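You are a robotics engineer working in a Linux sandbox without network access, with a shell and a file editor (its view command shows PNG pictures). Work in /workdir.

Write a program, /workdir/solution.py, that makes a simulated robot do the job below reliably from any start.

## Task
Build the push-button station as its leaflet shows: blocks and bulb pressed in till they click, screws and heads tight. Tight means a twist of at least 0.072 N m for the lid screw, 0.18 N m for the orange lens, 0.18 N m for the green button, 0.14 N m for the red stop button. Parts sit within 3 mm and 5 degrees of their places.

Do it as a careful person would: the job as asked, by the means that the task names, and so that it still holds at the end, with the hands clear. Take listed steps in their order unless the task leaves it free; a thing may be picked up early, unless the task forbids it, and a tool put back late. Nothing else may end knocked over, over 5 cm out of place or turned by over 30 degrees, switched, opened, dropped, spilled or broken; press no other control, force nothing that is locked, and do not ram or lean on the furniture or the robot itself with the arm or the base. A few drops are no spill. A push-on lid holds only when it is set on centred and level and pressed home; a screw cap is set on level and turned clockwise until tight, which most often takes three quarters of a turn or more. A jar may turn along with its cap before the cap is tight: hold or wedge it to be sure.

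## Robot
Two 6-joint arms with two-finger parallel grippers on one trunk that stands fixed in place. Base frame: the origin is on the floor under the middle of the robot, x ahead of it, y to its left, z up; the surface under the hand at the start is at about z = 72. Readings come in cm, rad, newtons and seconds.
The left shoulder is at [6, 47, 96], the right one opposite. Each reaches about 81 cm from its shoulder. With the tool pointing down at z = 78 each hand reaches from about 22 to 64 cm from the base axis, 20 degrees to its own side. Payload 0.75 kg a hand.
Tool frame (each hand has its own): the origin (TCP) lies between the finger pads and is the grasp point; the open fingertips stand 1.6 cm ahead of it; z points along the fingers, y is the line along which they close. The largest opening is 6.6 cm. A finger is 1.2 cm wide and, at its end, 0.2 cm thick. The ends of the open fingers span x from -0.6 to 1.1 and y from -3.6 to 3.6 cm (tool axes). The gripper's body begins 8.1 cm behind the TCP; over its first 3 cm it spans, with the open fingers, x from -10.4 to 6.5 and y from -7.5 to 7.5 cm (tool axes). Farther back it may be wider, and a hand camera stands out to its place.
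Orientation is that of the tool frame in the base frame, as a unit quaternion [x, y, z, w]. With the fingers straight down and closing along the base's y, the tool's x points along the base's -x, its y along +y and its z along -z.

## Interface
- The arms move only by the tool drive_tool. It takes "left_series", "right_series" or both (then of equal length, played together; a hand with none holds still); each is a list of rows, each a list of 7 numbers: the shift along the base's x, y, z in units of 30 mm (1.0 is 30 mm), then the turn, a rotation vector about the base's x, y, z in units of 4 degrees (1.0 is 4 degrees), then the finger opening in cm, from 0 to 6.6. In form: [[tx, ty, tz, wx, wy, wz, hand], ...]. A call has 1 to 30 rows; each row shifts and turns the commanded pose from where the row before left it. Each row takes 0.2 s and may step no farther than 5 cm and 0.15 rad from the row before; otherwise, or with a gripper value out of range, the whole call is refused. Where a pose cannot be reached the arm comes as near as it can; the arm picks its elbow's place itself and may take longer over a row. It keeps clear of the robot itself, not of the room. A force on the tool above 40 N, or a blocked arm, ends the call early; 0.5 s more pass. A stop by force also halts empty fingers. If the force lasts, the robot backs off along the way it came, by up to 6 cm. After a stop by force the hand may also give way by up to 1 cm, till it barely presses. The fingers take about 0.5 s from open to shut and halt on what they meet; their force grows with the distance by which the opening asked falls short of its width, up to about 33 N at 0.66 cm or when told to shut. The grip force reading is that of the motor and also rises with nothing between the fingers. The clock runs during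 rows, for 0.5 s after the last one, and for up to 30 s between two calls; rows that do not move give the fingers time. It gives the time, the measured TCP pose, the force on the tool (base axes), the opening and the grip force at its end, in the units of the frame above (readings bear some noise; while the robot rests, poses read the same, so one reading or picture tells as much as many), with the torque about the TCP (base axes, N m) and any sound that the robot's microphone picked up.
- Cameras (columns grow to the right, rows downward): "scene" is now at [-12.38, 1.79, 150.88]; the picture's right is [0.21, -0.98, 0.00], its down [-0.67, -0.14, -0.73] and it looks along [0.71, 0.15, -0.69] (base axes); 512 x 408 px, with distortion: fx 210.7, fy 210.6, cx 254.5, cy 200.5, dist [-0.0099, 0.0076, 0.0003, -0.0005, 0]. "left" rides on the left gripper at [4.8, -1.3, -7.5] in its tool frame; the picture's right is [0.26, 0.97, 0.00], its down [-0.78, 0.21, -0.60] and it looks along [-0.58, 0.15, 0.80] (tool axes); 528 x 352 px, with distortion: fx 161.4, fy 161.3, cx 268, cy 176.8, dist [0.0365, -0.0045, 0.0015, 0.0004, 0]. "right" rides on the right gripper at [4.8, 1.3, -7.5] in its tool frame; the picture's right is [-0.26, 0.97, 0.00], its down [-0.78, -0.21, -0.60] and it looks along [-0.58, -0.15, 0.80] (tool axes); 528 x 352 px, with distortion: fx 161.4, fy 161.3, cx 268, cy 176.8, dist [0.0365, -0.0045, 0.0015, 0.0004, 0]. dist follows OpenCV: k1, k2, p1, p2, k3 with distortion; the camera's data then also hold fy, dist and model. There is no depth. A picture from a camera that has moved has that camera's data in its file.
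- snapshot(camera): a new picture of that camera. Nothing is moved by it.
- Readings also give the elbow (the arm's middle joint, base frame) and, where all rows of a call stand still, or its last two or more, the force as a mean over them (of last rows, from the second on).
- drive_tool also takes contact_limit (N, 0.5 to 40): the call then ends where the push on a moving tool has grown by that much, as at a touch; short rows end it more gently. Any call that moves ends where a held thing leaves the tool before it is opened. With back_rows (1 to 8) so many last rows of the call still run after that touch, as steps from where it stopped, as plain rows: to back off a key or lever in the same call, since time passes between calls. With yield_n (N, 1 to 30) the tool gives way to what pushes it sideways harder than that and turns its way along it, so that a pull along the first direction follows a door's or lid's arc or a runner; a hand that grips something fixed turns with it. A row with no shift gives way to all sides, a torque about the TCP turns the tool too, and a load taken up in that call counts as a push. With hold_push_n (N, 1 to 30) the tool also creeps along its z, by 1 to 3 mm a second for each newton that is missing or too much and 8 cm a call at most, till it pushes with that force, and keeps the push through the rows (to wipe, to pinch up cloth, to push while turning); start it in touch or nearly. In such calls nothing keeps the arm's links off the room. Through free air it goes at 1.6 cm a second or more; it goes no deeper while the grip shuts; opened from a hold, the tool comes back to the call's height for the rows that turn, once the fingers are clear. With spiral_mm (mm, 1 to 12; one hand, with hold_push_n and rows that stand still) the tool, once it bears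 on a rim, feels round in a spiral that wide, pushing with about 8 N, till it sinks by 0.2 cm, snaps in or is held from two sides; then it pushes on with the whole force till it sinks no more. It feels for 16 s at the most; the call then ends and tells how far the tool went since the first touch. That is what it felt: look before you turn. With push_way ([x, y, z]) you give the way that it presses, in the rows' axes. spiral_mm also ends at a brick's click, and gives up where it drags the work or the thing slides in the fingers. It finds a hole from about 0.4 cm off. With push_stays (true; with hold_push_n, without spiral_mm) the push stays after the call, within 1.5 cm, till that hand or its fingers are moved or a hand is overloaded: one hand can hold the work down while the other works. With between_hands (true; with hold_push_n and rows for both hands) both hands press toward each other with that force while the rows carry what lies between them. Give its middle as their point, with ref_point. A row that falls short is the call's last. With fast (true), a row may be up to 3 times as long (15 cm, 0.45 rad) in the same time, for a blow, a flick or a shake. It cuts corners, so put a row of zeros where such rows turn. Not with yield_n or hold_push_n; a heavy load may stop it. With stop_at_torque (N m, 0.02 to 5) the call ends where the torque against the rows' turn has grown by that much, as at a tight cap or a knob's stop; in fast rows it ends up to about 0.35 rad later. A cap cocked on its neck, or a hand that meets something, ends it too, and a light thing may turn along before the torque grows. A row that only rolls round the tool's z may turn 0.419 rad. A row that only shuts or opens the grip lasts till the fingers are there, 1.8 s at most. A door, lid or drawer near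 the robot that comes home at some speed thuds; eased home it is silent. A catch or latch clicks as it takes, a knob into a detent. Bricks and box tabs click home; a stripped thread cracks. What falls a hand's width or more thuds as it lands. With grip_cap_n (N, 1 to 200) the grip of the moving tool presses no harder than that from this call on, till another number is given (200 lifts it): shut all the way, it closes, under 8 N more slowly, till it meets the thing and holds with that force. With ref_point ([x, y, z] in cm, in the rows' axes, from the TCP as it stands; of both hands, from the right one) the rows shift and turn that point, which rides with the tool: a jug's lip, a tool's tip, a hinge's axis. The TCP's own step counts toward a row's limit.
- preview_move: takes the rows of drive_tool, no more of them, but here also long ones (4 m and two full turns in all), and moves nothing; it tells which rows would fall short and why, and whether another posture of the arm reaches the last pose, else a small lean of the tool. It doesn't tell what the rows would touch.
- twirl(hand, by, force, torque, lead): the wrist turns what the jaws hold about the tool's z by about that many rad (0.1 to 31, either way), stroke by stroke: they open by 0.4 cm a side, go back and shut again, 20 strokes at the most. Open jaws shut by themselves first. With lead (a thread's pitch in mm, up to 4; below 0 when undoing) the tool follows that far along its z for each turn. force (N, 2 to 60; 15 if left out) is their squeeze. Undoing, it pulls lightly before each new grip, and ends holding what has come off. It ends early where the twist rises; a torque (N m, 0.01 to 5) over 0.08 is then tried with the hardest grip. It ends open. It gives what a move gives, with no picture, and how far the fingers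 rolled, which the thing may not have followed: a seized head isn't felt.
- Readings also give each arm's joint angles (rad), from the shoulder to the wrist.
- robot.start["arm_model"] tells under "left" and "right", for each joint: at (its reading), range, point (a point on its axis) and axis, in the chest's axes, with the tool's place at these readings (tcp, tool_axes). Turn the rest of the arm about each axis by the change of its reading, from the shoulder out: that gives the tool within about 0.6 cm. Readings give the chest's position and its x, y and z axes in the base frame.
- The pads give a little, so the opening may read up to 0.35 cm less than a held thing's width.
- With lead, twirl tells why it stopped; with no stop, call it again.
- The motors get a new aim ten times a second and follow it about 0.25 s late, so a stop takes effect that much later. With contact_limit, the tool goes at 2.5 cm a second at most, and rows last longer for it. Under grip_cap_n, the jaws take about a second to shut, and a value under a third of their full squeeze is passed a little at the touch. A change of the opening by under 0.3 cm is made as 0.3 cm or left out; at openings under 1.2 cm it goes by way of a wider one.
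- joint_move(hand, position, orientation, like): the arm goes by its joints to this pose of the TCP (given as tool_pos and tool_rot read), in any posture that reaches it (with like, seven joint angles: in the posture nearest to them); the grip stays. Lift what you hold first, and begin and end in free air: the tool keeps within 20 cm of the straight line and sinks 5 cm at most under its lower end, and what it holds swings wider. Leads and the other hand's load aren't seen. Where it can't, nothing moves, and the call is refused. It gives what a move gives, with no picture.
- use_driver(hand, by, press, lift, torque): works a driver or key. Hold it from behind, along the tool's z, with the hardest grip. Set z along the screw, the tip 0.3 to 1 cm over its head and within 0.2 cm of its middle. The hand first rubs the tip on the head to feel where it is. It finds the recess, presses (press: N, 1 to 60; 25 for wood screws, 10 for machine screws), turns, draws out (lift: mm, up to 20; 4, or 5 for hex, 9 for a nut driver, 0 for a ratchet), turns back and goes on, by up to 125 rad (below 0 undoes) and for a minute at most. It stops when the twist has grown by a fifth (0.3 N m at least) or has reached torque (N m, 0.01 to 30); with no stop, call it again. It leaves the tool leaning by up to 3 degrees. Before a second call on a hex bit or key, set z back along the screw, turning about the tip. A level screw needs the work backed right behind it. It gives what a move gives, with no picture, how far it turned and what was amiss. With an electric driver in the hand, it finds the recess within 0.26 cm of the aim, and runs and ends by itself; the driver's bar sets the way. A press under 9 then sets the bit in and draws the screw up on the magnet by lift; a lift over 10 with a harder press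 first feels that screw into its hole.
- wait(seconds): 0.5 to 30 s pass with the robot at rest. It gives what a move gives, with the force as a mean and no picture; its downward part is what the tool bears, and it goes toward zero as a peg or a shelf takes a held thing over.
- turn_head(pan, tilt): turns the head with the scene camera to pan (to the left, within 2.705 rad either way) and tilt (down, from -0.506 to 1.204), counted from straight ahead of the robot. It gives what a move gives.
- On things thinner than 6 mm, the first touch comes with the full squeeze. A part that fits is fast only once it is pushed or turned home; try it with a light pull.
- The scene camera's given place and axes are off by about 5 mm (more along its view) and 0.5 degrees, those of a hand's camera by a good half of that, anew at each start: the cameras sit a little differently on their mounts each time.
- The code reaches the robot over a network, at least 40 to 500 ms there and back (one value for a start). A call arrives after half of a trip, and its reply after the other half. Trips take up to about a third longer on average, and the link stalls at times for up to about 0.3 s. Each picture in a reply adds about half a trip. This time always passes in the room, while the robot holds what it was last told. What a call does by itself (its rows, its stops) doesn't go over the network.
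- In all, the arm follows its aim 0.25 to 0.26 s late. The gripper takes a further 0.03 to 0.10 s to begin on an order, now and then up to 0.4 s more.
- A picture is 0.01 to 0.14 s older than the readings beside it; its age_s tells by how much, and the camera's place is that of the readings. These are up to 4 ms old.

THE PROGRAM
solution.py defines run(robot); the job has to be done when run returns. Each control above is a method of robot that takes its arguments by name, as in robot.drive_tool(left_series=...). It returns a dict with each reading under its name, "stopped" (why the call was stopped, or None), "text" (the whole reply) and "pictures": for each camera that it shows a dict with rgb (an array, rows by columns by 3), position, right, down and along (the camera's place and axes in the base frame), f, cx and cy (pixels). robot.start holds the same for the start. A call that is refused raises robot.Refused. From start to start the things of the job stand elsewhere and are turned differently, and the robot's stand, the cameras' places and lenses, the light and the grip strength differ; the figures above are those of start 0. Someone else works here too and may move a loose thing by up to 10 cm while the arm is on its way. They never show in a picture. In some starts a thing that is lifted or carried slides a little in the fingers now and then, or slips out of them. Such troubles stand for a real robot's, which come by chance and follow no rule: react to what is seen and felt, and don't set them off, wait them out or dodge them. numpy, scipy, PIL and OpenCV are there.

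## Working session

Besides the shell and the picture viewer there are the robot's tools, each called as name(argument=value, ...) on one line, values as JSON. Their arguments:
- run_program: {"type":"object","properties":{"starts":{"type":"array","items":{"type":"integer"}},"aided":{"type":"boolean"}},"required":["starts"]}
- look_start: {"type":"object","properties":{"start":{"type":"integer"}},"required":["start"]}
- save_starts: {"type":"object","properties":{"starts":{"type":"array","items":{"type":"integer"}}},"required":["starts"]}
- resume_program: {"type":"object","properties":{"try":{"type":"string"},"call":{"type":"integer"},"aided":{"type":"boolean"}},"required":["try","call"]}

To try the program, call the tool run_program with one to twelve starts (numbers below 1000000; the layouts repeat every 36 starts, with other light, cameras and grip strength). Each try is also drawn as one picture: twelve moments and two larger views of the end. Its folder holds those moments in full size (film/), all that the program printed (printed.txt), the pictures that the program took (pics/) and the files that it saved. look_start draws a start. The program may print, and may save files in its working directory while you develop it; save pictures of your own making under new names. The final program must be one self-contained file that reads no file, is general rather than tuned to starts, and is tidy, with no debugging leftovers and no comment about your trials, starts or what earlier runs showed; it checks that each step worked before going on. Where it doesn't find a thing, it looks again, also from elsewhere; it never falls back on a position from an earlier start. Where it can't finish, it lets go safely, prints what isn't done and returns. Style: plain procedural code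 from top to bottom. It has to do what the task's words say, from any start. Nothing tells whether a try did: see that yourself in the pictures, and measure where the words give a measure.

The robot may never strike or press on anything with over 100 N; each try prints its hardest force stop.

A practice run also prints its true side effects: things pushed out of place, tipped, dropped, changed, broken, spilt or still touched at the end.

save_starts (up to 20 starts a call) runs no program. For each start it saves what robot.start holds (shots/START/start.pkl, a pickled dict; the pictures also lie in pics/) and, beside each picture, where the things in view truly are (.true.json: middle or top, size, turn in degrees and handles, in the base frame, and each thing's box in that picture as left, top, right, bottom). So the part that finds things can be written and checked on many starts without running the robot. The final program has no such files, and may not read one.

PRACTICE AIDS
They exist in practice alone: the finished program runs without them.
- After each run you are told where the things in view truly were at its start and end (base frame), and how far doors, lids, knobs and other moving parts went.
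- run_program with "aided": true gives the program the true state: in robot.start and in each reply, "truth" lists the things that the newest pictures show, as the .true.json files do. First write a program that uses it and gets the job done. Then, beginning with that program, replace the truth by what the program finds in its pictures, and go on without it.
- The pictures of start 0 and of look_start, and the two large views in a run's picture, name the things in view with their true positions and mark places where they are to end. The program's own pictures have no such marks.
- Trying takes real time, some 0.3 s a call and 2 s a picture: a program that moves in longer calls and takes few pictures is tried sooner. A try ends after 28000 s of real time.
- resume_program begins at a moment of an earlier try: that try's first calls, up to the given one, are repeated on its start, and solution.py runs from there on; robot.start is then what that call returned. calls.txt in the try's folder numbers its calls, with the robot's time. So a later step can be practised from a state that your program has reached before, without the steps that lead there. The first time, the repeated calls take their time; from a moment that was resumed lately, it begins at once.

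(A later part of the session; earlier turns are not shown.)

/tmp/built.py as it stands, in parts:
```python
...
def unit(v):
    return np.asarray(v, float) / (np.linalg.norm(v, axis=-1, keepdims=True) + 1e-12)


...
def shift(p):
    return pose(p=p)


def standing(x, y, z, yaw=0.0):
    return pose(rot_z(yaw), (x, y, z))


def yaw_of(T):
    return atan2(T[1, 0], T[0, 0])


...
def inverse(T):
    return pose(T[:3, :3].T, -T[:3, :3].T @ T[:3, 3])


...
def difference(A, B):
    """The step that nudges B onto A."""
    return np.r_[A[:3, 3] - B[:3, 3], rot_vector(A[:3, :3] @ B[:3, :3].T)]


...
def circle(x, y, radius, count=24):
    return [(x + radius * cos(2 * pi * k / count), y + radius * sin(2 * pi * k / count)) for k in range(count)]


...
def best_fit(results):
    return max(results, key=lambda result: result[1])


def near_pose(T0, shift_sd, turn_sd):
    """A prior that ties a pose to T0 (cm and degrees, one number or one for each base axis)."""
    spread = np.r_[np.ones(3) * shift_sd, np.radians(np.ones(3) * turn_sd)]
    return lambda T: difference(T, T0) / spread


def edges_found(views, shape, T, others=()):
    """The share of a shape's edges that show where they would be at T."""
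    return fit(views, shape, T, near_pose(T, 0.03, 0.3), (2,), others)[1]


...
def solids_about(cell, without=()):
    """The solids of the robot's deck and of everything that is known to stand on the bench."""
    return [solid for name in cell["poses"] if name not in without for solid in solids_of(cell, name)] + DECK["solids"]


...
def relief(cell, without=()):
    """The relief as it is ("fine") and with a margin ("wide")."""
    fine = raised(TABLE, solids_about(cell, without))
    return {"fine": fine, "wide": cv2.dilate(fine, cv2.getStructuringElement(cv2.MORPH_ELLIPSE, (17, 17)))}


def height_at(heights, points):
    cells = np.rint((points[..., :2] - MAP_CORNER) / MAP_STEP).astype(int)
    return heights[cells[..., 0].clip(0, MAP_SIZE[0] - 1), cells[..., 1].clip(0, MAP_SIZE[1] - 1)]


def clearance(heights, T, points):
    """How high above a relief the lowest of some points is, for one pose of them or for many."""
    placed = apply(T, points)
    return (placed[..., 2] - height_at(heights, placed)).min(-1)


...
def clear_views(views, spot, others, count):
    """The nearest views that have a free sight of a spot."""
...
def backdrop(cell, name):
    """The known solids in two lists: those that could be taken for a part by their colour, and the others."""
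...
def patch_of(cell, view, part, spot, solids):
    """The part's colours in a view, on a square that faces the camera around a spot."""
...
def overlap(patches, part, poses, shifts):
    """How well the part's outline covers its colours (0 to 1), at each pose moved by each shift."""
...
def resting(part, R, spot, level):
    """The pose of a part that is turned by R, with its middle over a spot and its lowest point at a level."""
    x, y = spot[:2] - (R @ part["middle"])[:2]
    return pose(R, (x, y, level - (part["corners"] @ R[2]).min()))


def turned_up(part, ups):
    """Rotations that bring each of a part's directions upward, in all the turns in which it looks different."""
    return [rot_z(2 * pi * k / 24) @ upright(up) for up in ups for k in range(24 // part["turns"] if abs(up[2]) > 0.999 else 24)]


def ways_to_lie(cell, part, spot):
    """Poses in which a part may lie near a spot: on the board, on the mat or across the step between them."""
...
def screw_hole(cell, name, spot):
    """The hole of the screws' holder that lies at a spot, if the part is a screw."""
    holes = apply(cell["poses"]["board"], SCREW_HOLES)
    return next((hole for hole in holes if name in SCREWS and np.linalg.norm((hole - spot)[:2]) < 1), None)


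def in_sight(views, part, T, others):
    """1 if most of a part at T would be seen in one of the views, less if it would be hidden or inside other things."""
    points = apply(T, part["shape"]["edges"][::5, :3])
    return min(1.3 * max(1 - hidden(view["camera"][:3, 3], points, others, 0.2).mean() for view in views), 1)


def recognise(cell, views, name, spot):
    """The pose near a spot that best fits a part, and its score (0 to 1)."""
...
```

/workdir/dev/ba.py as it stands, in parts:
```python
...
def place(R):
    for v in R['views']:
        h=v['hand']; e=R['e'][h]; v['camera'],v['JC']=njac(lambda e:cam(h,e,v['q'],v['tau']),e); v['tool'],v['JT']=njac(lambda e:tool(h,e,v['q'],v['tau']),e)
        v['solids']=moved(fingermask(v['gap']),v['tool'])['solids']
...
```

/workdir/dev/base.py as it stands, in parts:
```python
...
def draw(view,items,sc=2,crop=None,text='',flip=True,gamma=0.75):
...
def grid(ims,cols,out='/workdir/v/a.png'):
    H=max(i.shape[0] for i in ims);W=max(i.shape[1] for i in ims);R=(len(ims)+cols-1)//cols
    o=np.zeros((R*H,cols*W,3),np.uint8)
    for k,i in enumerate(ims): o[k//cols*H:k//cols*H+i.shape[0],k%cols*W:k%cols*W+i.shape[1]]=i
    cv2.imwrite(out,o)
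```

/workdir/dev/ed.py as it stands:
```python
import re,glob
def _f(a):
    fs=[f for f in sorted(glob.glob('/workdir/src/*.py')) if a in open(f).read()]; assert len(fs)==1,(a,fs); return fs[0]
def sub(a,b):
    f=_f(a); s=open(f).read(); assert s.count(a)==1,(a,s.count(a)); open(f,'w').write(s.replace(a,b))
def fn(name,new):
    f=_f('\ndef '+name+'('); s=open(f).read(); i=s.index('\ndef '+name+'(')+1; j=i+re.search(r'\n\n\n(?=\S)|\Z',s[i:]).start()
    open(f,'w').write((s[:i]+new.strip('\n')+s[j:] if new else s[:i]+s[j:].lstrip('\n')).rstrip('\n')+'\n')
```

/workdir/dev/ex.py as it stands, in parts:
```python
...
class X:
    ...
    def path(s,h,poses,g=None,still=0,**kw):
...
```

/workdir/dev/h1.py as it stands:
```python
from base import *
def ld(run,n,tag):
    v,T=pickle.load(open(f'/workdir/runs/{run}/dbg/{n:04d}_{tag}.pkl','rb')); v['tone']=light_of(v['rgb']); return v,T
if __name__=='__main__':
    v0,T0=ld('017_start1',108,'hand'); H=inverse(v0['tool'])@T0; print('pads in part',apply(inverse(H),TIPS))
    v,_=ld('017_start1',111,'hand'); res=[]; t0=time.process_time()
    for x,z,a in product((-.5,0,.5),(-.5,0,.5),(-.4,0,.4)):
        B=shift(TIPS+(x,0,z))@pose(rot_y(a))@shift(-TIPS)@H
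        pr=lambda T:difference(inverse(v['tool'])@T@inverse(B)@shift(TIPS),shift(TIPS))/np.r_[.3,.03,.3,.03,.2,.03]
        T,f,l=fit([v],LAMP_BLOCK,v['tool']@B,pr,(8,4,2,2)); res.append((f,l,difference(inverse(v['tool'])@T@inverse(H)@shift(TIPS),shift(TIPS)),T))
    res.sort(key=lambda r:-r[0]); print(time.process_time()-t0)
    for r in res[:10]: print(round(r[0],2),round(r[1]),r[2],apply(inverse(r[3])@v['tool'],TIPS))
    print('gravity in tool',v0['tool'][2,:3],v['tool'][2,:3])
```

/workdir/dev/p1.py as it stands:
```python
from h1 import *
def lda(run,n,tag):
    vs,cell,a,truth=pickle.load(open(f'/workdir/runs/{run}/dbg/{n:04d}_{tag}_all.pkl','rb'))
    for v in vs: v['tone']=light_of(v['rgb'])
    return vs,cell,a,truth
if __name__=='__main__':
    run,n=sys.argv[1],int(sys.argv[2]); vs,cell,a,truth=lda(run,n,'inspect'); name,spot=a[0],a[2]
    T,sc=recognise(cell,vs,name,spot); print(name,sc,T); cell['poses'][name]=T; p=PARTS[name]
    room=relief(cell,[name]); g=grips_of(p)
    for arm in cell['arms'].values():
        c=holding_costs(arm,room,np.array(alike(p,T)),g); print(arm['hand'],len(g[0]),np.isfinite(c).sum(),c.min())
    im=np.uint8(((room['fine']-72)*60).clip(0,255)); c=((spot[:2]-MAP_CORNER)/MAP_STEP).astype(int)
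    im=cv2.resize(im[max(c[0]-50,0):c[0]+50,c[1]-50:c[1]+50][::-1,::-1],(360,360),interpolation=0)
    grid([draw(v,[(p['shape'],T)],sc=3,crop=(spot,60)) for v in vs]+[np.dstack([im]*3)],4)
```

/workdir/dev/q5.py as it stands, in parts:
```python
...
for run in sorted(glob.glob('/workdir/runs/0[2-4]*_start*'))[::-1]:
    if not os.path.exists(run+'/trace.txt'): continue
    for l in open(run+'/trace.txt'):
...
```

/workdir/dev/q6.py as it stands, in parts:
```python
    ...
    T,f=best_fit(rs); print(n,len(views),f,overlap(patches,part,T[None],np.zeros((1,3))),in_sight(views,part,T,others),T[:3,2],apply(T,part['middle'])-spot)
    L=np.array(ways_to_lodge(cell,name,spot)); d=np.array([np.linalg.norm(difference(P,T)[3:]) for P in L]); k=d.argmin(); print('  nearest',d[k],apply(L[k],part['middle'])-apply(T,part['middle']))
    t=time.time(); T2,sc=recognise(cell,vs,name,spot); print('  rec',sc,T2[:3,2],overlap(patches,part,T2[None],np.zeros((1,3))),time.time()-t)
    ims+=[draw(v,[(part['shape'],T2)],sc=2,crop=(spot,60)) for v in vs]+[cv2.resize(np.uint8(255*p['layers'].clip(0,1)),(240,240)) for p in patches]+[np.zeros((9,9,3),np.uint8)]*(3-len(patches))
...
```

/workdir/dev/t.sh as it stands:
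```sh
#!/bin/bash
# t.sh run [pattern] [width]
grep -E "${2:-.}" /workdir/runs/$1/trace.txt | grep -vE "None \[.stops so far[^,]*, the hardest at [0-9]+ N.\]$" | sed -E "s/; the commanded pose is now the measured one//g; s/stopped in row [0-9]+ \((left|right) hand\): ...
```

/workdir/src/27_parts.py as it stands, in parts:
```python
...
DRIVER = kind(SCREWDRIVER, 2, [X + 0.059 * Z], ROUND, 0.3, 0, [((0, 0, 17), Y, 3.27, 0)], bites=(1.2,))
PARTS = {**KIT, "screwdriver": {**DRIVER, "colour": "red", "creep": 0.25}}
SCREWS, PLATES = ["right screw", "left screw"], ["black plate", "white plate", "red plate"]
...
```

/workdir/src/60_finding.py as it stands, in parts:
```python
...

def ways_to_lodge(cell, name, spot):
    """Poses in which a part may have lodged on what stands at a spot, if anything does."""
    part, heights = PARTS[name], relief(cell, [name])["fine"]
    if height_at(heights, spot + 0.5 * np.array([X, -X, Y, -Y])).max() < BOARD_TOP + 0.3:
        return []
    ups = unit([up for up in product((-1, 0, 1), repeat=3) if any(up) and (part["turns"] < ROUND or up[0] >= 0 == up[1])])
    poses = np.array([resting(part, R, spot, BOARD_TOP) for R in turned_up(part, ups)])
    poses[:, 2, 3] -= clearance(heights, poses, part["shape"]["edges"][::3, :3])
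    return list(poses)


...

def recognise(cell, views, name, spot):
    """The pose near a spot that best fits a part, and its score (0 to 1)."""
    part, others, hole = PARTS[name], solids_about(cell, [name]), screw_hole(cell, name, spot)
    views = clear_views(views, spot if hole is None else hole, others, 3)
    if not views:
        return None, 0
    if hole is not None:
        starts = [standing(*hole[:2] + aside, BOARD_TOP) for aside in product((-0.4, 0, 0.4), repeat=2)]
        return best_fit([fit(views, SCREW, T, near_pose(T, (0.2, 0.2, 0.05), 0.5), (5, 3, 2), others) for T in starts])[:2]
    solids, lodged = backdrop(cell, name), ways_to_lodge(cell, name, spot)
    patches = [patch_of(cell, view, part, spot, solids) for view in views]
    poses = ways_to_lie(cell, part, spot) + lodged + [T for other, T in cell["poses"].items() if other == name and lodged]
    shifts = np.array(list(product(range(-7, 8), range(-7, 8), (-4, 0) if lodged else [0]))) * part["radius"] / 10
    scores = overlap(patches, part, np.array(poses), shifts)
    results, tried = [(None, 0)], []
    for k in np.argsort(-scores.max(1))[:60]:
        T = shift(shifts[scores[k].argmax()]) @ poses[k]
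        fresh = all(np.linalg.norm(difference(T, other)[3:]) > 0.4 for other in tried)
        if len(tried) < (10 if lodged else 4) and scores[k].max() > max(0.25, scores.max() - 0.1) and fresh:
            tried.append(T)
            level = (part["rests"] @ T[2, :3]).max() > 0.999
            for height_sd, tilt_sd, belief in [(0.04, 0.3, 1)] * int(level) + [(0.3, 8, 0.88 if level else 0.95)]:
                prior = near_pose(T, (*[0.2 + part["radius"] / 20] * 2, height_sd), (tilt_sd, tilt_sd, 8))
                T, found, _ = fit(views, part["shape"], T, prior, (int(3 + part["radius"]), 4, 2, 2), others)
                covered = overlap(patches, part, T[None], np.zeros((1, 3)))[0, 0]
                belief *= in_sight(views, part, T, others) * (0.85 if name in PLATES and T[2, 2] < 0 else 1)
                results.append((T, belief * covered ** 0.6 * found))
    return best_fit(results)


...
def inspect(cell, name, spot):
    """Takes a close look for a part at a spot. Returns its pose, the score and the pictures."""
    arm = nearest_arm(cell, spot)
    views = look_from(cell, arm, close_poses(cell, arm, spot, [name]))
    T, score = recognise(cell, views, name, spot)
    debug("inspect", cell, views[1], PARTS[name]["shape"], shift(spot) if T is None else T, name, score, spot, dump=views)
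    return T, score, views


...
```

View /workdir/v/a.png

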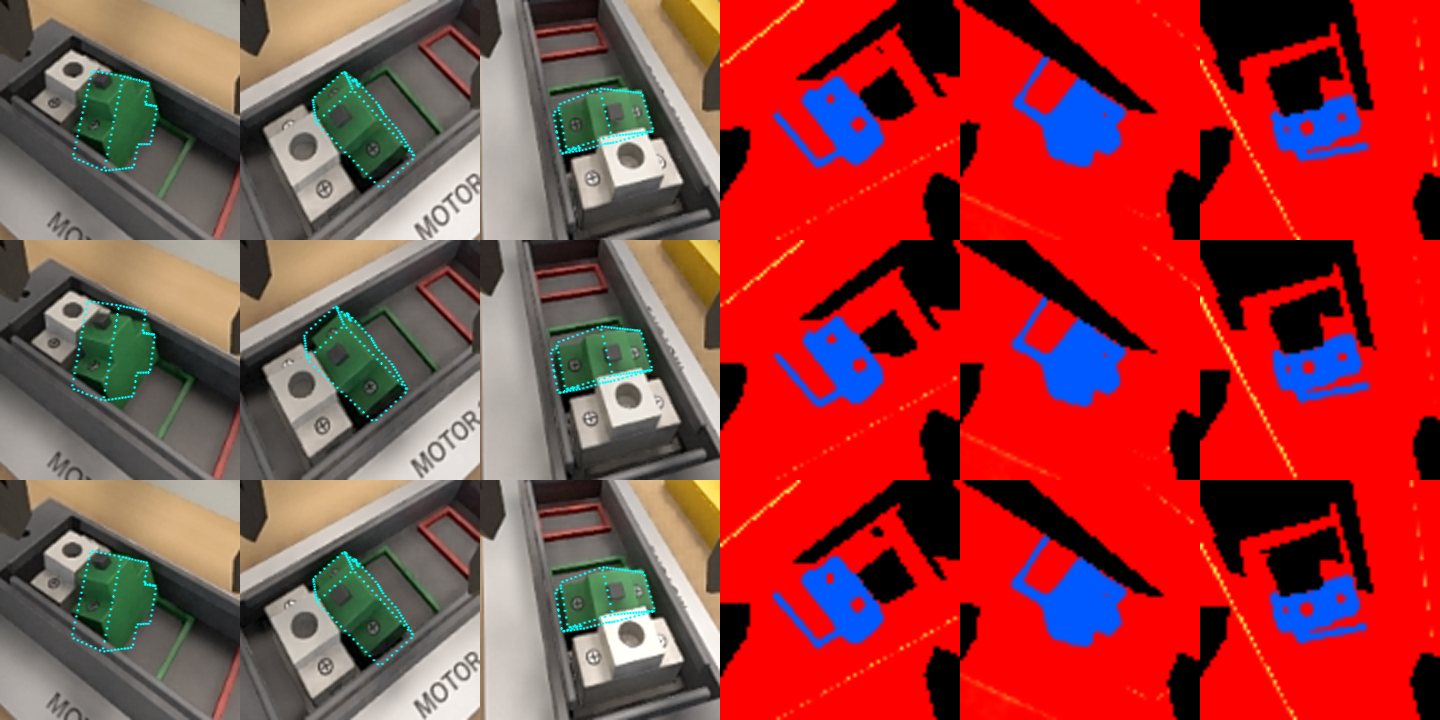

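```bash
cd /workdir/dev; python - <<'EOF'
from ed import *
fn('ways_to_lodge','''
def ways_to_lodge(cell, name, spot, effort):
    """Poses in which a part may have lodged on what stands at a spot, if anything does."""
    part, heights = PARTS[name], relief(cell, [name])["fine"]
    if effort == 1 and height_at(heights, spot + 0.5 * np.array([X, -X, Y, -Y])).max() < BOARD_TOP + 0.3:
        return []
    ups = unit([up for up in product(range(-effort, effort + 1), repeat=3)
                if np.gcd.reduce(up) == 1 and (part["turns"] < ROUND or up[0] >= 0 == up[1])])
    poses = np.array([resting(part, R, spot, BOARD_TOP) for R in turned_up(part, ups)])
    poses[:, 2, 3] -= clearance(heights, poses, part["shape"]["edges"][::3, :3])
    return list(poses)
''')
sub('''def recognise(cell, views, name, spot):
    """The pose near a spot that best fits a part, and its score (0 to 1)."""''','''def recognise(cell, views, name, spot, effort=1):
    """The pose near a spot that best fits a part, and its score (0 to 1). With more effort, more poses are tried."""''')
sub("ways_to_lodge(cell, name, spot)\n    patches","ways_to_lodge(cell, name, spot, effort)\n    patches")
sub("(-4, 0) if lodged else [0])","range(-4 * effort, 1, 4) if lodged else [0])")
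sub("[:60]:\n        T = shift(shifts","[:60 * effort ** 3]:\n        T = shift(shifts")
sub("if len(tried) < (10 if lodged else 4) and scores[k].max() > max(0.25, scores.max() - 0.1) and fresh:","if len(tried) < (10 * effort ** 2 if lodged else 4) and scores[k].max() > max(0.25, scores.max() - 0.1 * effort) and fresh:")
sub('''    T, score = recognise(cell, views, name, spot)
''','''    T, score = recognise(cell, views, name, spot)
    if score < SURE:
        T, score = best_fit([(T, score), recognise(cell, views, name, spot, 2)])
''')
EOF
sed -i 's/recognise(cell,vs,name,spot)/recognise(cell,vs,name,spot,2)/' q6.py; /usr/bin/time -v python q6.py 2>&1 | grep -E "rec|Maximum res" ; python q6.py | grep rec
```

```text
bash: line 130: /usr/bin/time: No such file or directoryTraceback (most recent call last):
  File "/workdir/dev/q6.py", line 12, in <module>
    L=np.array(ways_to_lodge(cell,name,spot)); d=np.array([np.linalg.norm(difference(P,T)[3:]) for P in L]); k=d.argmin(); print('  nearest',d[k],apply(L[k],part['middle'])-apply(T,part['middle']))
               ~~~~~~~~~~~~~^^^^^^^^^^^^^^^^
TypeError: ways_to_lodge() missing 1 required positional argument: 'effort'
```

```bash
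cd /workdir/dev; python - <<'EOF'
from p1 import *
ims=[]
for run,n in [('041_start0',246),('040_start26',72),('041_start27',792),('041_start2',1242)]:
    vs,cell,a,truth=lda(run,n,'inspect'); name,spot=a[0],a[2]; p=PARTS[name]
    T,sc=recognise(cell,vs,name,spot,1+(n==72)); solids=backdrop(cell,name); patches=[patch_of(cell,v,p,spot,solids) for v in vs]
    print(name,sc,overlap(patches,p,T[None],np.zeros((1,3))),edges_found(vs,p['shape'],T))
    h={'bulb':30,'screwdriver':120}.get(name,60)
    ims+=[draw(v,[(p['shape'],T)],sc=120//h,crop=(spot,h)) for v in vs]+[cv2.resize(np.uint8(255*p['layers'].clip(0,1)),(240,240))[::-1,::-1] for p in patches]
grid(ims,6)
EOF
```

```text
bulb 0.2568271102549936 [[0.708]] 0.31746307928212736
white lamp block 0.4087441844984598 [[0.573]] 0.6049928455648887
screwdriver 0.26994155981945467 [[0.629]] 0.3623931374671755
green button 0.34672411729720604 [[0.572]] 0.47759528242406
```

View /workdir/v/a.png

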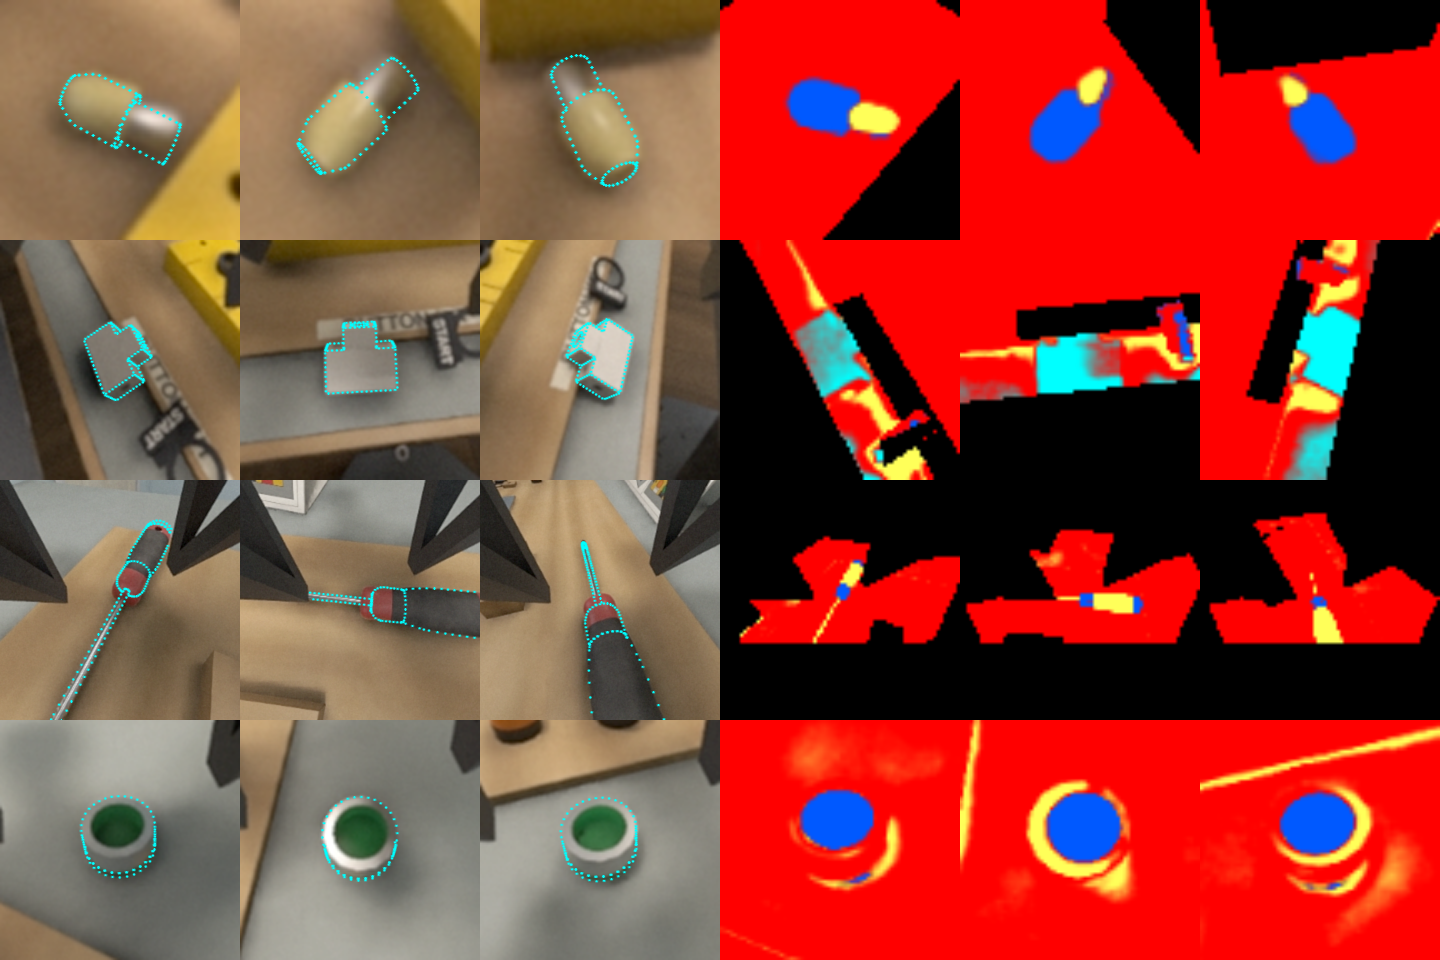

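```bash
cd /workdir/dev; python - <<'EOF'
from ed import *
fn('ways_to_lodge','''
def ways_to_lodge(part, heights, spot, effort):
    """Poses in which a part may have lodged on what stands at a spot or, with more effort, lean on what stands beside it."""
    ground = height_at(heights, spot + np.c_[circle(0, 0, 1, 12), np.zeros(12)] * [[[0.5]], [[min(part["radius"], 3)]]])
    if ground[0].max() < BOARD_TOP + 0.3 and (effort == 1 or np.ptp(ground) < 0.3):
        return []
    ups = unit([up for up in product(range(-effort, effort + 1), repeat=3)
                if np.gcd.reduce(up) == 1 and (part["turns"] < ROUND or up[0] >= 0 == up[1])])
    poses = np.array([resting(part, R, spot, BOARD_TOP) for R in turned_up(part, ups)])
    poses[:, 2, 3] -= clearance(heights, poses, part["shape"]["edges"][::3, :3])
    return list(poses)
''')
fn('recognise','''
def recognise(cell, views, name, spot, effort=1):
    """The pose near a spot that best fits a part, and its score (0 to 1). With more effort, more poses are tried."""
    part, others, hole = PARTS[name], solids_about(cell, [name]), screw_hole(cell, name, spot)
    views = clear_views(views, spot if hole is None else hole, others, 3)
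    if not views:
        return None, 0
    if hole is not None:
        starts = [standing(*hole[:2] + aside, BOARD_TOP) for aside in product((-0.4, 0, 0.4), repeat=2)]
        return best_fit([fit(views, SCREW, T, near_pose(T, (0.2, 0.2, 0.05), 0.5), (5, 3, 2), others) for T in starts])[:2]
    solids, heights = backdrop(cell, name), relief(cell, [name])["fine"]
    patches, hollows = [patch_of(cell, view, part, spot, solids) for view in views], cv2.erode(heights, np.ones((7, 7)))

    def refined(T):
        level = (part["rests"] @ T[2, :3]).max() > 0.999
        for height_sd, tilt_sd, belief in [(0.04, 0.3, 1)] * int(level) + [(0.3, 8, 0.88 if level else 0.95)]:
            prior = near_pose(T, (*[0.2 + part["radius"] / 20] * 2, height_sd), (tilt_sd, tilt_sd, 8))
            T, found, _ = fit(views, part["shape"], T, prior, (int(3 + part["radius"]), 4, 2, 2), others)
            belief *= in_sight(views, part, T, others) * (0.85 if name in PLATES and T[2, 2] < 0 else 1)
            belief *= np.clip(1.35 + clearance(hollows, T, part["corners"]), 0.75, 1)
            yield T, belief * overlap(patches, part, T[None], np.zeros((1, 3)))[0, 0] ** 0.6 * found

    lodged = ways_to_lodge(part, heights, spot, effort)
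    poses = ways_to_lie(cell, part, spot) + lodged + [T for other, T in cell["poses"].items() if other == name and lodged]
    shifts = np.array(list(product(range(-7, 8), range(-7, 8), range(-4 * effort * bool(lodged), 1, 4)))) * part["radius"] / 10
    scores = overlap(patches, part, np.array(poses), shifts)
    starts = []
    for k in np.argsort(-scores.max(1))[:60 * effort ** 3]:
        fresh = all(np.linalg.norm(difference(poses[k], other)[3:]) > 0.4 for other in starts)
        if fresh and len(starts) < (10 if lodged else 4) * effort ** 2 and scores[k].max() > max(0.25, scores.max() - 0.1 * effort):
            starts.append(shift(shifts[scores[k].argmax()]) @ poses[k])
    starts += [T @ shift(k * part["radius"] / 12 * Z) for T in starts[:effort - 1] for k in (-2, -1, 1, 2)]
    return best_fit([(None, 0)] + [result for T in starts for result in refined(T)])
''')
EOF
timeout 560 python q7.py | sed -E 's/ +/ /g' | grep -v "0.00 None" | awk '{print}' | grep -E "driver|bulb|block|button" | sed -E 's/([ [-])0\./\1./g; s/ [0-9]+s//g'
```

```text
041_start4 256 bulb .38 [-.8 -.6 -. 43.3 38.9 72.7] .38 [-.8 -.6 -. 43.3 38.9 72.7]
041_start4 960 screwdriver .40 [ . -1. .1 54.4 -24.9 74.1] .46 [ . -1. .1 54.4 -24.9 74.1]
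041_start35 232 green switch block .24 [ .7 -.3 -.7 45.3 1.9 75.3] .47 [-. .4 .9 45. 2.2 76.1]
041_start35 301 green switch block .27 [ .7 -.3 -.6 45.4 2. 75.8] .48 [-. .4 .9 44.9 2.2 76.1]
041_start35 368 green switch block .25 [ .7 -.3 -.6 45.3 1.9 75.3] .48 [-. .4 .9 44.9 2.2 76.1]
041_start33 845 screwdriver .41 [ -. -1. .1 49.9 -29.6 74. ] .46 [ -. -1. .1 49.9 -29.6 74.1]
041_start30 359 bulb .41 [ 1. -. -. 34.9 -19. 73.5] .42 [ 1. -. -. 34.9 -19. 73.5]
041_start27 288 bulb .42 [ .2 1. -. 36.4 21.2 73.5] .42 [ .2 1. -. 36.4 21.2 73.5]
041_start27 792 screwdriver .27 [ -. -1. .1 49.7 -31.2 74.2] .46 [ -. -1. .1 49.7 -30.2 74.1]
041_start27 978 screwdriver .34 [ -. -1. .1 49.8 -30.4 74.1] .44 [ -. -1. .1 49.8 -30.3 74.1]
041_start25 342 bulb .40 [ .3 1. -. 38.8 5.2 73.5] .40 [ .3 1. -. 38.8 5.2 73.5]
041_start25 937 screwdriver .41 [ -. -1. .1 54.9 -25.3 74.1] .41 [ -. -1. .1 54.9 -25.3 74.1]
041_start25 1048 screwdriver .37 [ -. -1. .1 55. -25.2 74.1] .41 [ -. -1. .1 54.9 -25.2 74.1]
041_start23 352 bulb .41 [-.8 .6 -. 45.2 14.8 73.5] .41 [-.8 .6 -. 45.2 14.8 73.5]
041_start23 940 screwdriver .42 [ -. -1. .1 50.7 -25. 74.1] .45 [ -. -1. .1 50.7 -24.9 74.1]
041_start2 832 screwdriver .24 [ -. -1. .1 50. -20.6 74.3] .39 [ -. -1. .1 50. -20.5 74.1]
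041_start2 1242 green button .35 [ . . -1. 36.7 -37. 72.9] .35 [ . . -1. 36.7 -37. 72.9]
041_start16 923 screwdriver .37 [ -. -1. .1 50.5 -24.7 74.2] .42 [ -. -1. .1 50.4 -24.6 74.1]
041_start16 1036 screwdriver .41 [ -. -1. .1 50.2 -24.7 74.1] .41 [ -. -1. .1 50.2 -24.7 74.1]
041_start12 1057 screwdriver .42 [ -. -1. .1 60.3 -29.7 74. ] .46 [ -. -1. .1 60.3 -29.7 74.1]
041_start0 246 bulb .26 [-.2 1. -. 39.8 11. 73.5] .26 [-.2 1. -. 39.9 11. 73.5]
041_start0 313 bulb .23 [-.2 1. -. 39.9 11. 73.5] .25 [-.2 1. -. 39.9 11.1 73.5]
041_start0 869 screwdriver .40 [ . -1. .1 55.4 -24.8 74.1] .40 [ . -1. .1 55.4 -24.8 74.1]
040_start5 1111 screwdriver .31 [ -. -1. .1 54.8 -29.6 74.1] .45 [ -. -1. .1 54.8 -29.4 74.1]
040_start26 72 white lamp block .24 [ .2 .9 -.4 22.8 7.9 73.9] .41 [ .9 -.1 .5 23.6 7.9 73.5]
040_start26 219 white lamp block .11 [ .9 .4 . 44.3 45.1 73.4] .11 [ .8 -.1 -.6 44.5 45.1 72. ]
040_start26 226 white lamp block .09 [-.9 -.4 -.3 21.8 -.5 73.5] .11 [ .9 . -.5 23.3 .6 74.5]
040_start26 303 white lamp block .10 [ .9 .4 . 44.3 45.4 72.9] .12 [ .7 -. -.7 44.4 45.1 71.9]
040_start26 310 white lamp block .08 [ .2 1. .2 22.4 .4 73.9] .13 [ .8 -. -.5 23.3 .5 74.6]
040_start26 384 white lamp block .10 [ .9 .4 . 44.3 45.4 72.9] .11 [ .8 -.4 -.5 44.1 44.9 72.7]
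040_start26 390 white lamp block .08 [ .1 .2 -1. 22.8 3.3 74.5] .08 [-.3 .7 -.7 23.3 4.4 73.7]
040_start26 398 white lamp block .08 [-.8 .2 -.6 22.2 .4 73.6] .11 [ .8 . -.5 23.3 .4 74.5]
040_start24 261 bulb .12 [-.5 -.9 -. 28.9 6.1 73.5] .12 [-.5 -.9 -. 28.9 6.1 73.5]
040_start19 1016 screwdriver .30 [ -. -1. .1 55.1 -30.8 74.1] .47 [ -. -1. .1 55.1 -29.8 74.1]
039_start31 617 screwdriver .40 [ -. -1. .1 49.9 -28.9 74.1] .44 [ . -1. .1 49.8 -28.9 74.1]
038_start31 468 screwdriver .40 [ . -1. .1 49.9 -28.9 74.1] .45 [ . -1. .1 49.8 -28.9 74.1]
037_start31 468 screwdriver .39 [ -. -1. .1 49.9 -28.9 74.1] .45 [ . -1. .1 49.9 -28.9 74.1]
036_start9 300 bulb .30 [ .4 -.9 -. 26.7 1.7 73.5] .30 [ .4 -.9 -. 26.7 1.7 73.5]
036_start9 486 screwdriver .39 [ -. -1. .1 50.5 -19.6 74. ] .44 [ -. -1. .1 50.5 -19.6 74.1]
036_start31 468 screwdriver .40 [ -. -1. .1 49.9 -28.9 74.1] .44 [ . -1. .1 49.9 -28.9 74.1]
036_start31 1529 screwdriver .37 [ -.1 -1. .1 51. -28.8 74.1] .43 [ -.1 -1. .1 51. -28.8 74.1]
036_start12 429 screwdriver .38 [ -. -1. .1 60.4 -30. 74.1] .39 [ -. -1. .1 60.4 -30. 74.1]
036_start12 1187 screwdriver .37 [ -. -1. .1 60.4 -29.9 74. ] .37 [ -. -1. .1 60.4 -29.9 74. ]
036_start12 1336 screwdriver .34 [ -. -1. .1 60.2 -30.1 74. ] .38 [ -. -1. .1 60.2 -30.1 74. ]
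036_start11 550 screwdriver .26 [ -. -1. .1 54.9 -25.9 74.1] .39 [ -. -1. .1 54.9 -24.8 74.1]
035_start9 453 screwdriver .39 [ -. -1. .1 50.5 -19.6 74.1] .44 [ -. -1. .1 50.5 -19.7 74.1]
035_start22 582 screwdriver .38 [ -. -1. .1 55.1 -24.9 74.1] .46 [ . -1. .1 55. -24.9 74.1]
035_start15 974 screwdriver .40 [ . -1. .1 55.4 -20.5 74.1] .46 [ . -1. .1 55.4 -20.4 74.1]
034_start9 231 bulb .33 [ .3 -.9 -. 26.7 1.7 73.5] .33 [ .3 -.9 -. 26.7 1.7 73.5]
034_start9 724 screwdriver .40 [ -. -1. .1 50.4 -19.7 74. ] .44 [ -. -1. .1 50.4 -19.7 74.1]
034_start34 370 bulb .39 [ 1. -.1 -. 48.4 23.5 73.5] .40 [ 1. -.1 -. 48.4 23.5 73.5]
034_start34 399 bulb .40 [-1. -.3 -. 34. -.5 73.5] .40 [-1. -.3 -. 34. -.5 73.5]
```

```bash
cd /workdir/dev; python - <<'EOF'
from ed import *
sub("    if score < SURE:\n        T, score = best_fit","    if score < SURE + 0.08:\n        T, score = best_fit")
EOF
cat > q8.py <<'EOF'
from p1 import *
import re
runs=sorted(glob.glob('/workdir/runs/04*_start*'))[int(sys.argv[1])::2]
for run in runs:
    out=[]
    for l in open(run+'/trace.txt'):
        m=re.match(r'\[(\d+) \d+s\] check (.* (plate|button|lens)) ',l)
        if not m: continue
        vs,cell,a,truth=lda(os.path.basename(run),int(m[1]),'check'); name=m[2] if m[2] in PLATES else PLATES[list(HEADS).index(m[2])]
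        case=cell['poses']['case']; place=shift(PARTS[name]['place']); others=solids_about(cell,[name])
        starts=[case@place@standing(0,0,.05,y) for y in np.radians(range(-60,61,10))]
        rs=[fit(vs,PLATE,T,near_pose(T,.15,4),(4,3,2,2),others) for T in starts]
        T,f,_=best_fit(rs); y=yaw_of(inverse(case)@T); f2=max(r[1] for r in rs if abs(yaw_of(inverse(T)@r[0]))>.1)
        out.append('%s%s:%.0f(%d/%d)'%(name[0],'' if m[2] in PLATES else 'H',np.degrees(y),100*f,100*f2))
    print(os.path.basename(run),*out,flush=True)
EOF
(python q8.py 0 > /tmp/a0 & python q8.py 1 > /tmp/a1; wait); cat /tmp/a0 /tmp/a1
```

```text
040_start19 b:1(64/44) w:0(83/49) r:-2(79/50) bH:5(47/37) bH:2(52/37) wH:-0(72/35) wH:-1(74/40) rH:-1(63/47) rH:-1(63/48)
040_start24 b:1(64/46) w:0(79/50) r:0(71/50) bH:1(59/30) bH:0(55/34) wH:-1(68/34) wH:-0(75/37) rH:2(66/52) rH:0(63/38)
040_start28 b:-0(62/49) w:-0(84/50) r:0(76/57) bH:-22(64/38) bH:-15(50/45) wH:0(68/37) wH:-0(73/35) rH:1(60/34) rH:-0(61/35)
041_start0 b:1(60/43) w:-1(68/51) r:-1(75/53) b:1(60/43) bH:3(49/35) bH:1(55/38) bH:0(47/34) bH:5(46/35) w:-1(82/52) wH:-1(67/32) wH:-1(71/43) r:-1(75/50) rH:-1(64/34) rH:-1(60/33)
041_start16 b:1(62/44) w:-1(84/51) r:-1(76/49) b:1(62/45) bH:4(46/37) bH:-1(54/45) w:-1(80/50) wH:-1(71/36) wH:-0(72/38) r:-22(75/55) r:-22(80/52) rH:-19(60/48) rH:-56(60/49)
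041_start2 b:-0(58/43) w:-2(79/50) r:-0(71/51) b:-1(59/44) bH:-1(54/37) bH:-1(51/31) w:-1(84/50) wH:-2(71/34) wH:-0(71/34) r:-1(71/50) rH:-1(56/36) rH:-2(57/35)
041_start25 b:1(54/39) w:-1(77/46) r:-0(73/44) b:1(55/41) bH:-1(46/28) bH:-1(50/28) w:-1(76/46) wH:-1(65/31) wH:-0(73/37) r:-0(72/50) rH:-1(55/31) rH:-1(54/41)
041_start30 b:2(61/44) w:-2(74/45) r:-0(73/52) b:2(61/43) bH:2(58/35) bH:-1(57/40) w:-1(83/52) wH:-2(71/38) wH:-1(74/39) r:0(75/52) rH:1(61/45) rH:-0(63/32)
041_start35
040_start2
040_start26
040_start5 b:0(61/46) w:-1(83/47) r:-2(78/57) bH:0(53/36) bH:1(48/36) wH:-2(69/33) wH:1(76/37) rH:0(64/38) rH:0(63/37)
041_start12 b:1(59/42) w:-0(81/48) r:-1(77/47) b:2(53/42) bH:3(48/36) bH:4(48/37) w:-0(82/49) wH:-0(64/34) wH:0(74/39) r:-1(74/58) rH:-1(64/33) rH:-1(59/36)
041_start18 b:1(64/48) w:-0(73/45) r:-1(77/52) b:1(62/46) bH:1(52/38) bH:1(51/38) w:1(85/50) wH:1(73/38) wH:2(78/39) r:-1(76/52) rH:-2(60/48) rH:-0(62/46)
041_start23 b:1(66/47) w:-1(69/43) r:-1(77/54) b:1(66/47) bH:1(63/41) bH:2(50/40) w:-0(86/51) wH:-0(75/38) wH:0(77/38) r:-1(76/56) rH:1(54/39) rH:-1(64/47)
041_start27 b:0(58/43) w:-0(64/49) r:-1(73/49) b:0(57/41) bH:0(56/37) bH:2(51/38) w:-0(82/47) wH:-0(64/28) wH:0(74/36) r:-1(72/51) rH:-1(57/42) rH:-1(65/43)
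041_start33 b:1(58/43) w:-1(81/51) r:-1(76/51) b:2(57/42) bH:2(53/34) bH:1(55/36) w:-1(82/52) wH:-1(71/39) wH:0(73/33) r:-0(76/51) rH:-1(67/45) rH:-1(63/33)
041_start4 b:0(61/46) w:-1(77/47) r:-1(75/50) b:0(60/44) bH:2(49/37) bH:0(54/39) w:-0(81/49) wH:-1(69/36) wH:0(74/34) r:-1(75/53) rH:-2(56/42) rH:-2(63/47)
```

```bash
cd /workdir; dev/t.sh 041_start30 . 150 | sed -n '/fit the black plate/,/fit the white plate/p' | grep -vE " station " | cut -d' ' -f1,3- | tail -48; for s in 16 18 23 25 27 30 33 2 12 0 4; do echo "$s: $(grep -E ' aligned ' runs/041_start$s/trace.txt | sed -E 's/.* aligned (.*) ([0-9]+) \[.*/\1 \2/' | awk '{n=$NF; $NF=""; if(n>0) m[$0]=n} END{for(k in m) printf "%s%d, ",k,m[k]}')"; done
```

```text
[998 inspect black plate .458 [29.227 6.233 73.933]
[998 PLAN black plate right True .116 3.06 [-.001 -.002 -1.] [. . -1.]
[1001 hover .631 [-.004 -.179 .076 .033 -.002 -.003]
[1007 grip 2.99 3.06 [-.162 -.135 -.185 .01 -.004 .001]
[1009 hand .542 [-.115 .017 -.196 -.003 .072 .013] 2.99
[1011 hand .667 [-.064 .032 .129 .028 -.038 .015] 2.99
[1013 hand .706 [.001 -. .003 -.002 -. -.] 2.99
[1015 aligned black plate 0 [-.031 .033 1.219 .006 -.002 -.002]
[1019 lower .449 [.002 .071 .531 .008 -.002 -.003] [.2 .9 1.3]
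[1022 hand .713 [.114 -.113 .259 -.024 .262 -.011] 2.99
[1022 settled black plate [-.164 .035 -.626 .02 .26 .018] [-1.4 -.9 5.2]
[1025 hand .724 [-.039 .102 -.299 .02 -.256 .005] 2.99
[1027 hand .664 [-.006 .023 .012 .013 -.003 .009] 2.99
[1029 hand .686 [.003 -.001 -.002 -.002 -.001 -.002] 2.99
[1032 aligned black plate 1 [-.013 .034 1.193 .008 -.002 .002]
[1036 lower .442 [-.03 -.003 .538 .008 -.002 .002] [.9 .3 1.3]
[1039 hand .658 [.149 -.04 .209 -.007 .263 .002] 2.99
[1039 settled black plate [-.212 .005 -.577 .007 .262 .01] [-1.1 -.6 4.8]
[1042 hand .722 [-.06 .042 -.306 .005 -.251 -.005] 2.99
[1044 hand .66 [-.023 .003 .045 .002 -.008 .003] 2.99
[1046 hand .691 [-.001 -. .006 .002 -.002 .001] 2.99
[1050 aligned black plate 2 [-.048 -.015 1.158 .008 -.003 -.001]
[1054 lower .49 [-.014 .059 .49 .009 -.003 -.] [.2 .9 -.1]
[1057 hand .709 [.041 .002 .435 -.008 .265 .004] 2.99
[1057 settled black plate [-.092 .109 -.746 .011 .264 .007] [-.9 -1.9 6.3]
[1060 hand .711 [.056 -.019 -.409 .003 -.264 -.01] 2.99
[1062 hand .664 [.019 .018 -.019 .004 -.001 .004] 2.99
[1064 hand .705 [-.009 -.002 .013 . -.003 .] 2.99
[1066 aligned black plate 3 [-.011 -.097 1.216 .006 -.005 -.003]
[1069 lower .398 [-.044 -.031 .582 .006 -.006 -.001] [.5 -1.1 1.7]
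[1073 hand .7 [.168 -.068 .194 -. .275 .01] 2.99
[1073 settled black plate [-.208 -.038 -.555 .001 .268 -.] [-.6 -1.4 6.]
[1076 hand .713 [-.083 .066 -.291 -. -.265 -.014] 2.99
[1078 hand .655 [-.006 .009 .021 .003 -.006 .002] 2.99
[1080 hand .703 [-.015 -.002 .022 -.003 -.002 .001] 2.99
[1082 aligned black plate 4 [.042 .058 1.236 .004 . .]
[1085 lower .358 [.011 .042 .622 .002 .002 .001] [-.7 -.6 .2]
[1089 hand .663 [.194 -.066 .162 .003 .279 .013] 2.99
[1089 settled black plate [-.216 -.035 -.533 -.005 .281 -.003] [-2.4 -2.7 7.5]
[1092 hand .711 [-.115 .065 -.269 -.004 -.269 -.017] 2.99
[1094 hand .645 [-.014 .008 .035 .001 -.006 .002] 2.99
[1096 hand .708 [-.014 -.012 .024 -.001 -.004 -.001] 2.99
[1099 aligned black plate 5 [-.062 .031 1.219 .008 -.002 -.002]
[1102 lower .43 [-.066 -.01 .55 .007 -.001 -.002] [.5 .6 1.]
[1105 hand .718 [-.005 .011 .491 -.007 .246 .001] 2.99
[1105 settled black plate [-.063 .043 -.727 .011 .245 .007] [-.7 -1. 5.4]
[1114 check black plate .618 [-.011 -.02 .115 -.014 .008 .031]
[1114 CHECKPOINT fit the white plate cpu 71 real 2446
16: lid 1, bulb 1, red stop button 1, right screw 4, 
18: bulb 1, orange lens 1, green button 1, 
23: lid 1, bulb 1, red switch block 1, right screw 4, 
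25: bulb 2, green button 1, right screw 1, 
27: bulb 1, right screw 1, 
30: bulb 1, black plate 5, 
33: bulb 1, 
2: bulb 1, right screw 1, 
12: lid 2, bulb 1, orange lens 1, 
0: bulb 3, black plate 1, white lamp block 1, green button 1, green switch block 1, 
4: bulb 1, red stop button 1, red plate 1, 
```

```bash
cd /workdir; for s in 16 18 23 27 30 33 2 12 4; do dev/t.sh 041_start$s . 110 | sed -n '/fit the bulb/,/fit the lid/p' | grep -E "PLAN.*True| lower | felt |settled|check" | cut -d' ' -f3- | sed -E 's/\[([^ ]+ [^ ]+ [^ ]+) [^ ]+ [^ ]+ [^] ]+\]/[\1]/g; s/ bulb//' | tr '\n' ';'; echo; done;  dev/t.sh 041_start25 . 140 | sed -n '/fit the bulb/,/SETBACK/p' | grep -vE " station " | tail -22;  dev/t.sh 041_start23 . 140 | sed -n '/fit the red sw/,/SETBACK/p' | grep -vE " station " | tail -16
```

```text
PLAN left True 1.403 1.18 [-.317 .387 -.866]];lower .09 [.08 -.044 .76] [-3.3 2.5 5.6];lower .049 [.059 .015 .801] [-4. 3.5 6.];felt [.009 -.026 .586] [-1.61 .27 4.43];settled [-.072 -.04 .601] [-3.6 2.6 2.9];check .776 [-.004 .026 .006];
PLAN right True 1.532 1.18 [.006 .643 -.766]];lower .048 [.075 .029 .802] [-5.9 -3.8 5.9];lower .128 [.012 .125 .722] [-1.7 -3.7 6.2];felt [-.249 .038 .564] [1.79 -.43 4.6];settled [-.02 .072 .559] [1.7 .4 4.3];check .764 [-.04 .009 .023];
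PLAN left True 1.51 1.18 [.437 .243 -.866]];lower .142 [.036 -.065 .708] [-5. 3.6 5.5];lower .059 [.023 -.089 .791] [-5.7 5.9 7.5];felt [-.078 .017 .545] [-.56 .02 4.73];settled [-.056 -.014 .521] [-.8 .6 .5];check .71 [.005 .007 .039];
PLAN left True 1.586 1.18 [-.1 -.636 -.765]];lower .051 [.072 -.104 .799] [-6.9 7.4 7.5];lower .059 [.044 -.082 .791] [-1.1 4.7 4.3];felt [-.093 -.025 .63] [-.44 1.68 4.83];settled [-.059 -.022 .645] [-.8 1.6 .6];check .715 [-.006 .056 .149];
PLAN right True 1.448 1.18 [-.501 .003 -.865]];lower .03 [.057 .071 .82] [-2.9 -4.8 4.1];lower .016 [.055 .151 .834] [-4.2 -5.3 5.8];felt [-.208 -.064 .588] [.31 -.05 4.66];settled [-.124 .009 .565] [-4.2 -5.3 3.9];check .71 [.019 .011 .029];
PLAN left True 1.582 1.18 [-.094 -.76 -.643]];lower .086 [-.02 -.041 .764] [-2.8 3.3 4.7];lower -.044 [.064 -.056 .894] [-5.2 6.4 5.7];felt [.067 .034 .615] [.7 .52 4.69];settled [.052 .045 .597] [-2. 1.1 .6];check .779 [.003 -.001 .022];
PLAN left True 1.645 1.18 [.563 .314 -.765]];lower .168 [.007 -.072 .682] [-3.5 4.8 8.5];lower -.042 [-.009 .028 .892] [-4.7 5.6 9.3];felt [-.066 .22 .594] [.29 .85 4.63];settled [.047 -.001 .533] [-3.3 6.3 12.8];check .747 [-.029 .018 -.005];
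PLAN left True 1.565 1.18 [.464 .186 -.866]];lower .134 [.035 -.062 .716] [-7.1 7.7 8.8];lower .042 [.073 -.096 .808] [-4.9 3.4 5.3];felt [.125 -.18 .578] [-1.16 .98 4.61];settled [.06 -.08 .585] [-3.5 4. 2.3];check .802 [-.034 .049 -.033];
PLAN left True 1.54 1.18 [-.181 -.617 -.766]];lower .01 [.154 -.101 .84] [-4.9 6.3 5.1];lower .06 [.062 -.013 .79] [-3.7 2.4 4.3];felt [-.067 -.027 .474] [-1. .35 5.07];settled [-.116 -.088 .501] [-3.8 2.2 4.7];check .735 [.002 .044 .028];
[279 548s] hand .485 [.033 -.007 .022 .006 .011 .007] 1.06
[281 553s] hand .573 [-.017 .001 -.028 -.005 -.015 -.006] 1.06
[283 556s] hand .607 [.002 .014 .014 -.01 .008 -.012] 1.06
[291 576s] aligned bulb 0 [.028 -.056 1.271 -.005 -.008 -.001]
[294 578s] lower -.018 [.208 -.056 .868 -.014 -.011 .005] [-4.6 3.5 7.6]
[297 581s] hand .572 [-.005 -.005 .009 .005 -.002 .006] 1.06
[299 584s] hand .612 [.002 .017 -.001 -.011 .003 -.013] 1.06
[306 602s] aligned bulb 1 [-.044 .066 .96 -.005 -.005 -.001]
[308 604s] lower .076 [.057 -.058 .774 -.009 -.008 -.002] [-5.9 5.7 6.7]
[309 621s] ['the left tool went since the first touch: [-.2, .32, -.33]']
[309 621s] felt [-.107 .153 .531 -.054 -.016 -.003] [-.36 -.83 4.81]
[313 624s] hand .594 [.031 -.015 -.009 .005 .025 .006] 1.06
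[313 624s] settled bulb [.039 -.02 .556 -.081 -.028 -.013] [.5 -1.7 5.]
[314 626s] press 8 [49.924 4.416 76.905] [-1.9 -.2 12.4]
[315 627s] press 12 [49.894 4.456 76.829] [-.4 -2. 15.8]
[316 628s] press 16 [49.919 4.45 76.732] [-1.2 -.7 19.4]
[317 629s] press 20 [49.912 4.453 76.712] [-.4 -1.3 20.6]
[318 630s] press 24 [49.898 4.589 76.232] [3.4 -7.2 20.9]
[319 631s] press 28 [49.895 4.6 76.138] [3.8 -6.6 24.2]
[320 632s] press 32 [49.915 4.602 76.093] [6.2 -6.8 27.4]
[321 634s] press 36 [49.914 4.603 76.085] [5.5 -7.6 31.2]
[322 635s] SETBACK the bulb did not click
[268 493s] hand .641 [-.002 -.002 -.044 .007 -.044 -.016] 1.68
[273 504s] aligned red switch block 1 [.03 -.008 .622 -.001 -.007 .001]
[276 507s] lower .042 [.086 -.051 .388 -.006 -.01 .] [-3.8 7. 5.3]
[277 521s] it sank and bears again, or is held from two sides ['the left tool went since the first touch: [-.04, .41, -.3]'
[277 521s] felt [.023 .283 .117 -.027 -.013 -.015] [.63 .6 4.29]
[278 521s] hand .694 [-. .013 .07 .002 .049 .004] 1.68
[278 521s] settled red switch block [.048 .07 .063 -.074 -.014 -.012] [.63 .6 4.29]
[279 523s] press 8 [45.682 -4.886 73.988] [.5 -2. 6.9]
[280 524s] press 12 [45.684 -4.89 73.972] [.4 -1.7 11.3]
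[281 525s] press 16 [45.682 -4.876 73.968] [1.8 -1.4 13.3]
[282 526s] press 20 [45.668 -4.881 73.994] [1.4 -2.4 16.7]
[283 527s] press 24 [45.668 -4.87 73.987] [3.7 -3.8 17.4]
[284 528s] press 28 [45.659 -4.858 73.971] [2. -3.6 22.1]
[285 529s] press 32 [45.655 -4.852 73.978] [2.5 -4.2 27.8]
[286 530s] press 36 [45.659 -4.85 73.978] [3.6 -3.8 32.8]
[287 531s] SETBACK the red switch block did not click
```

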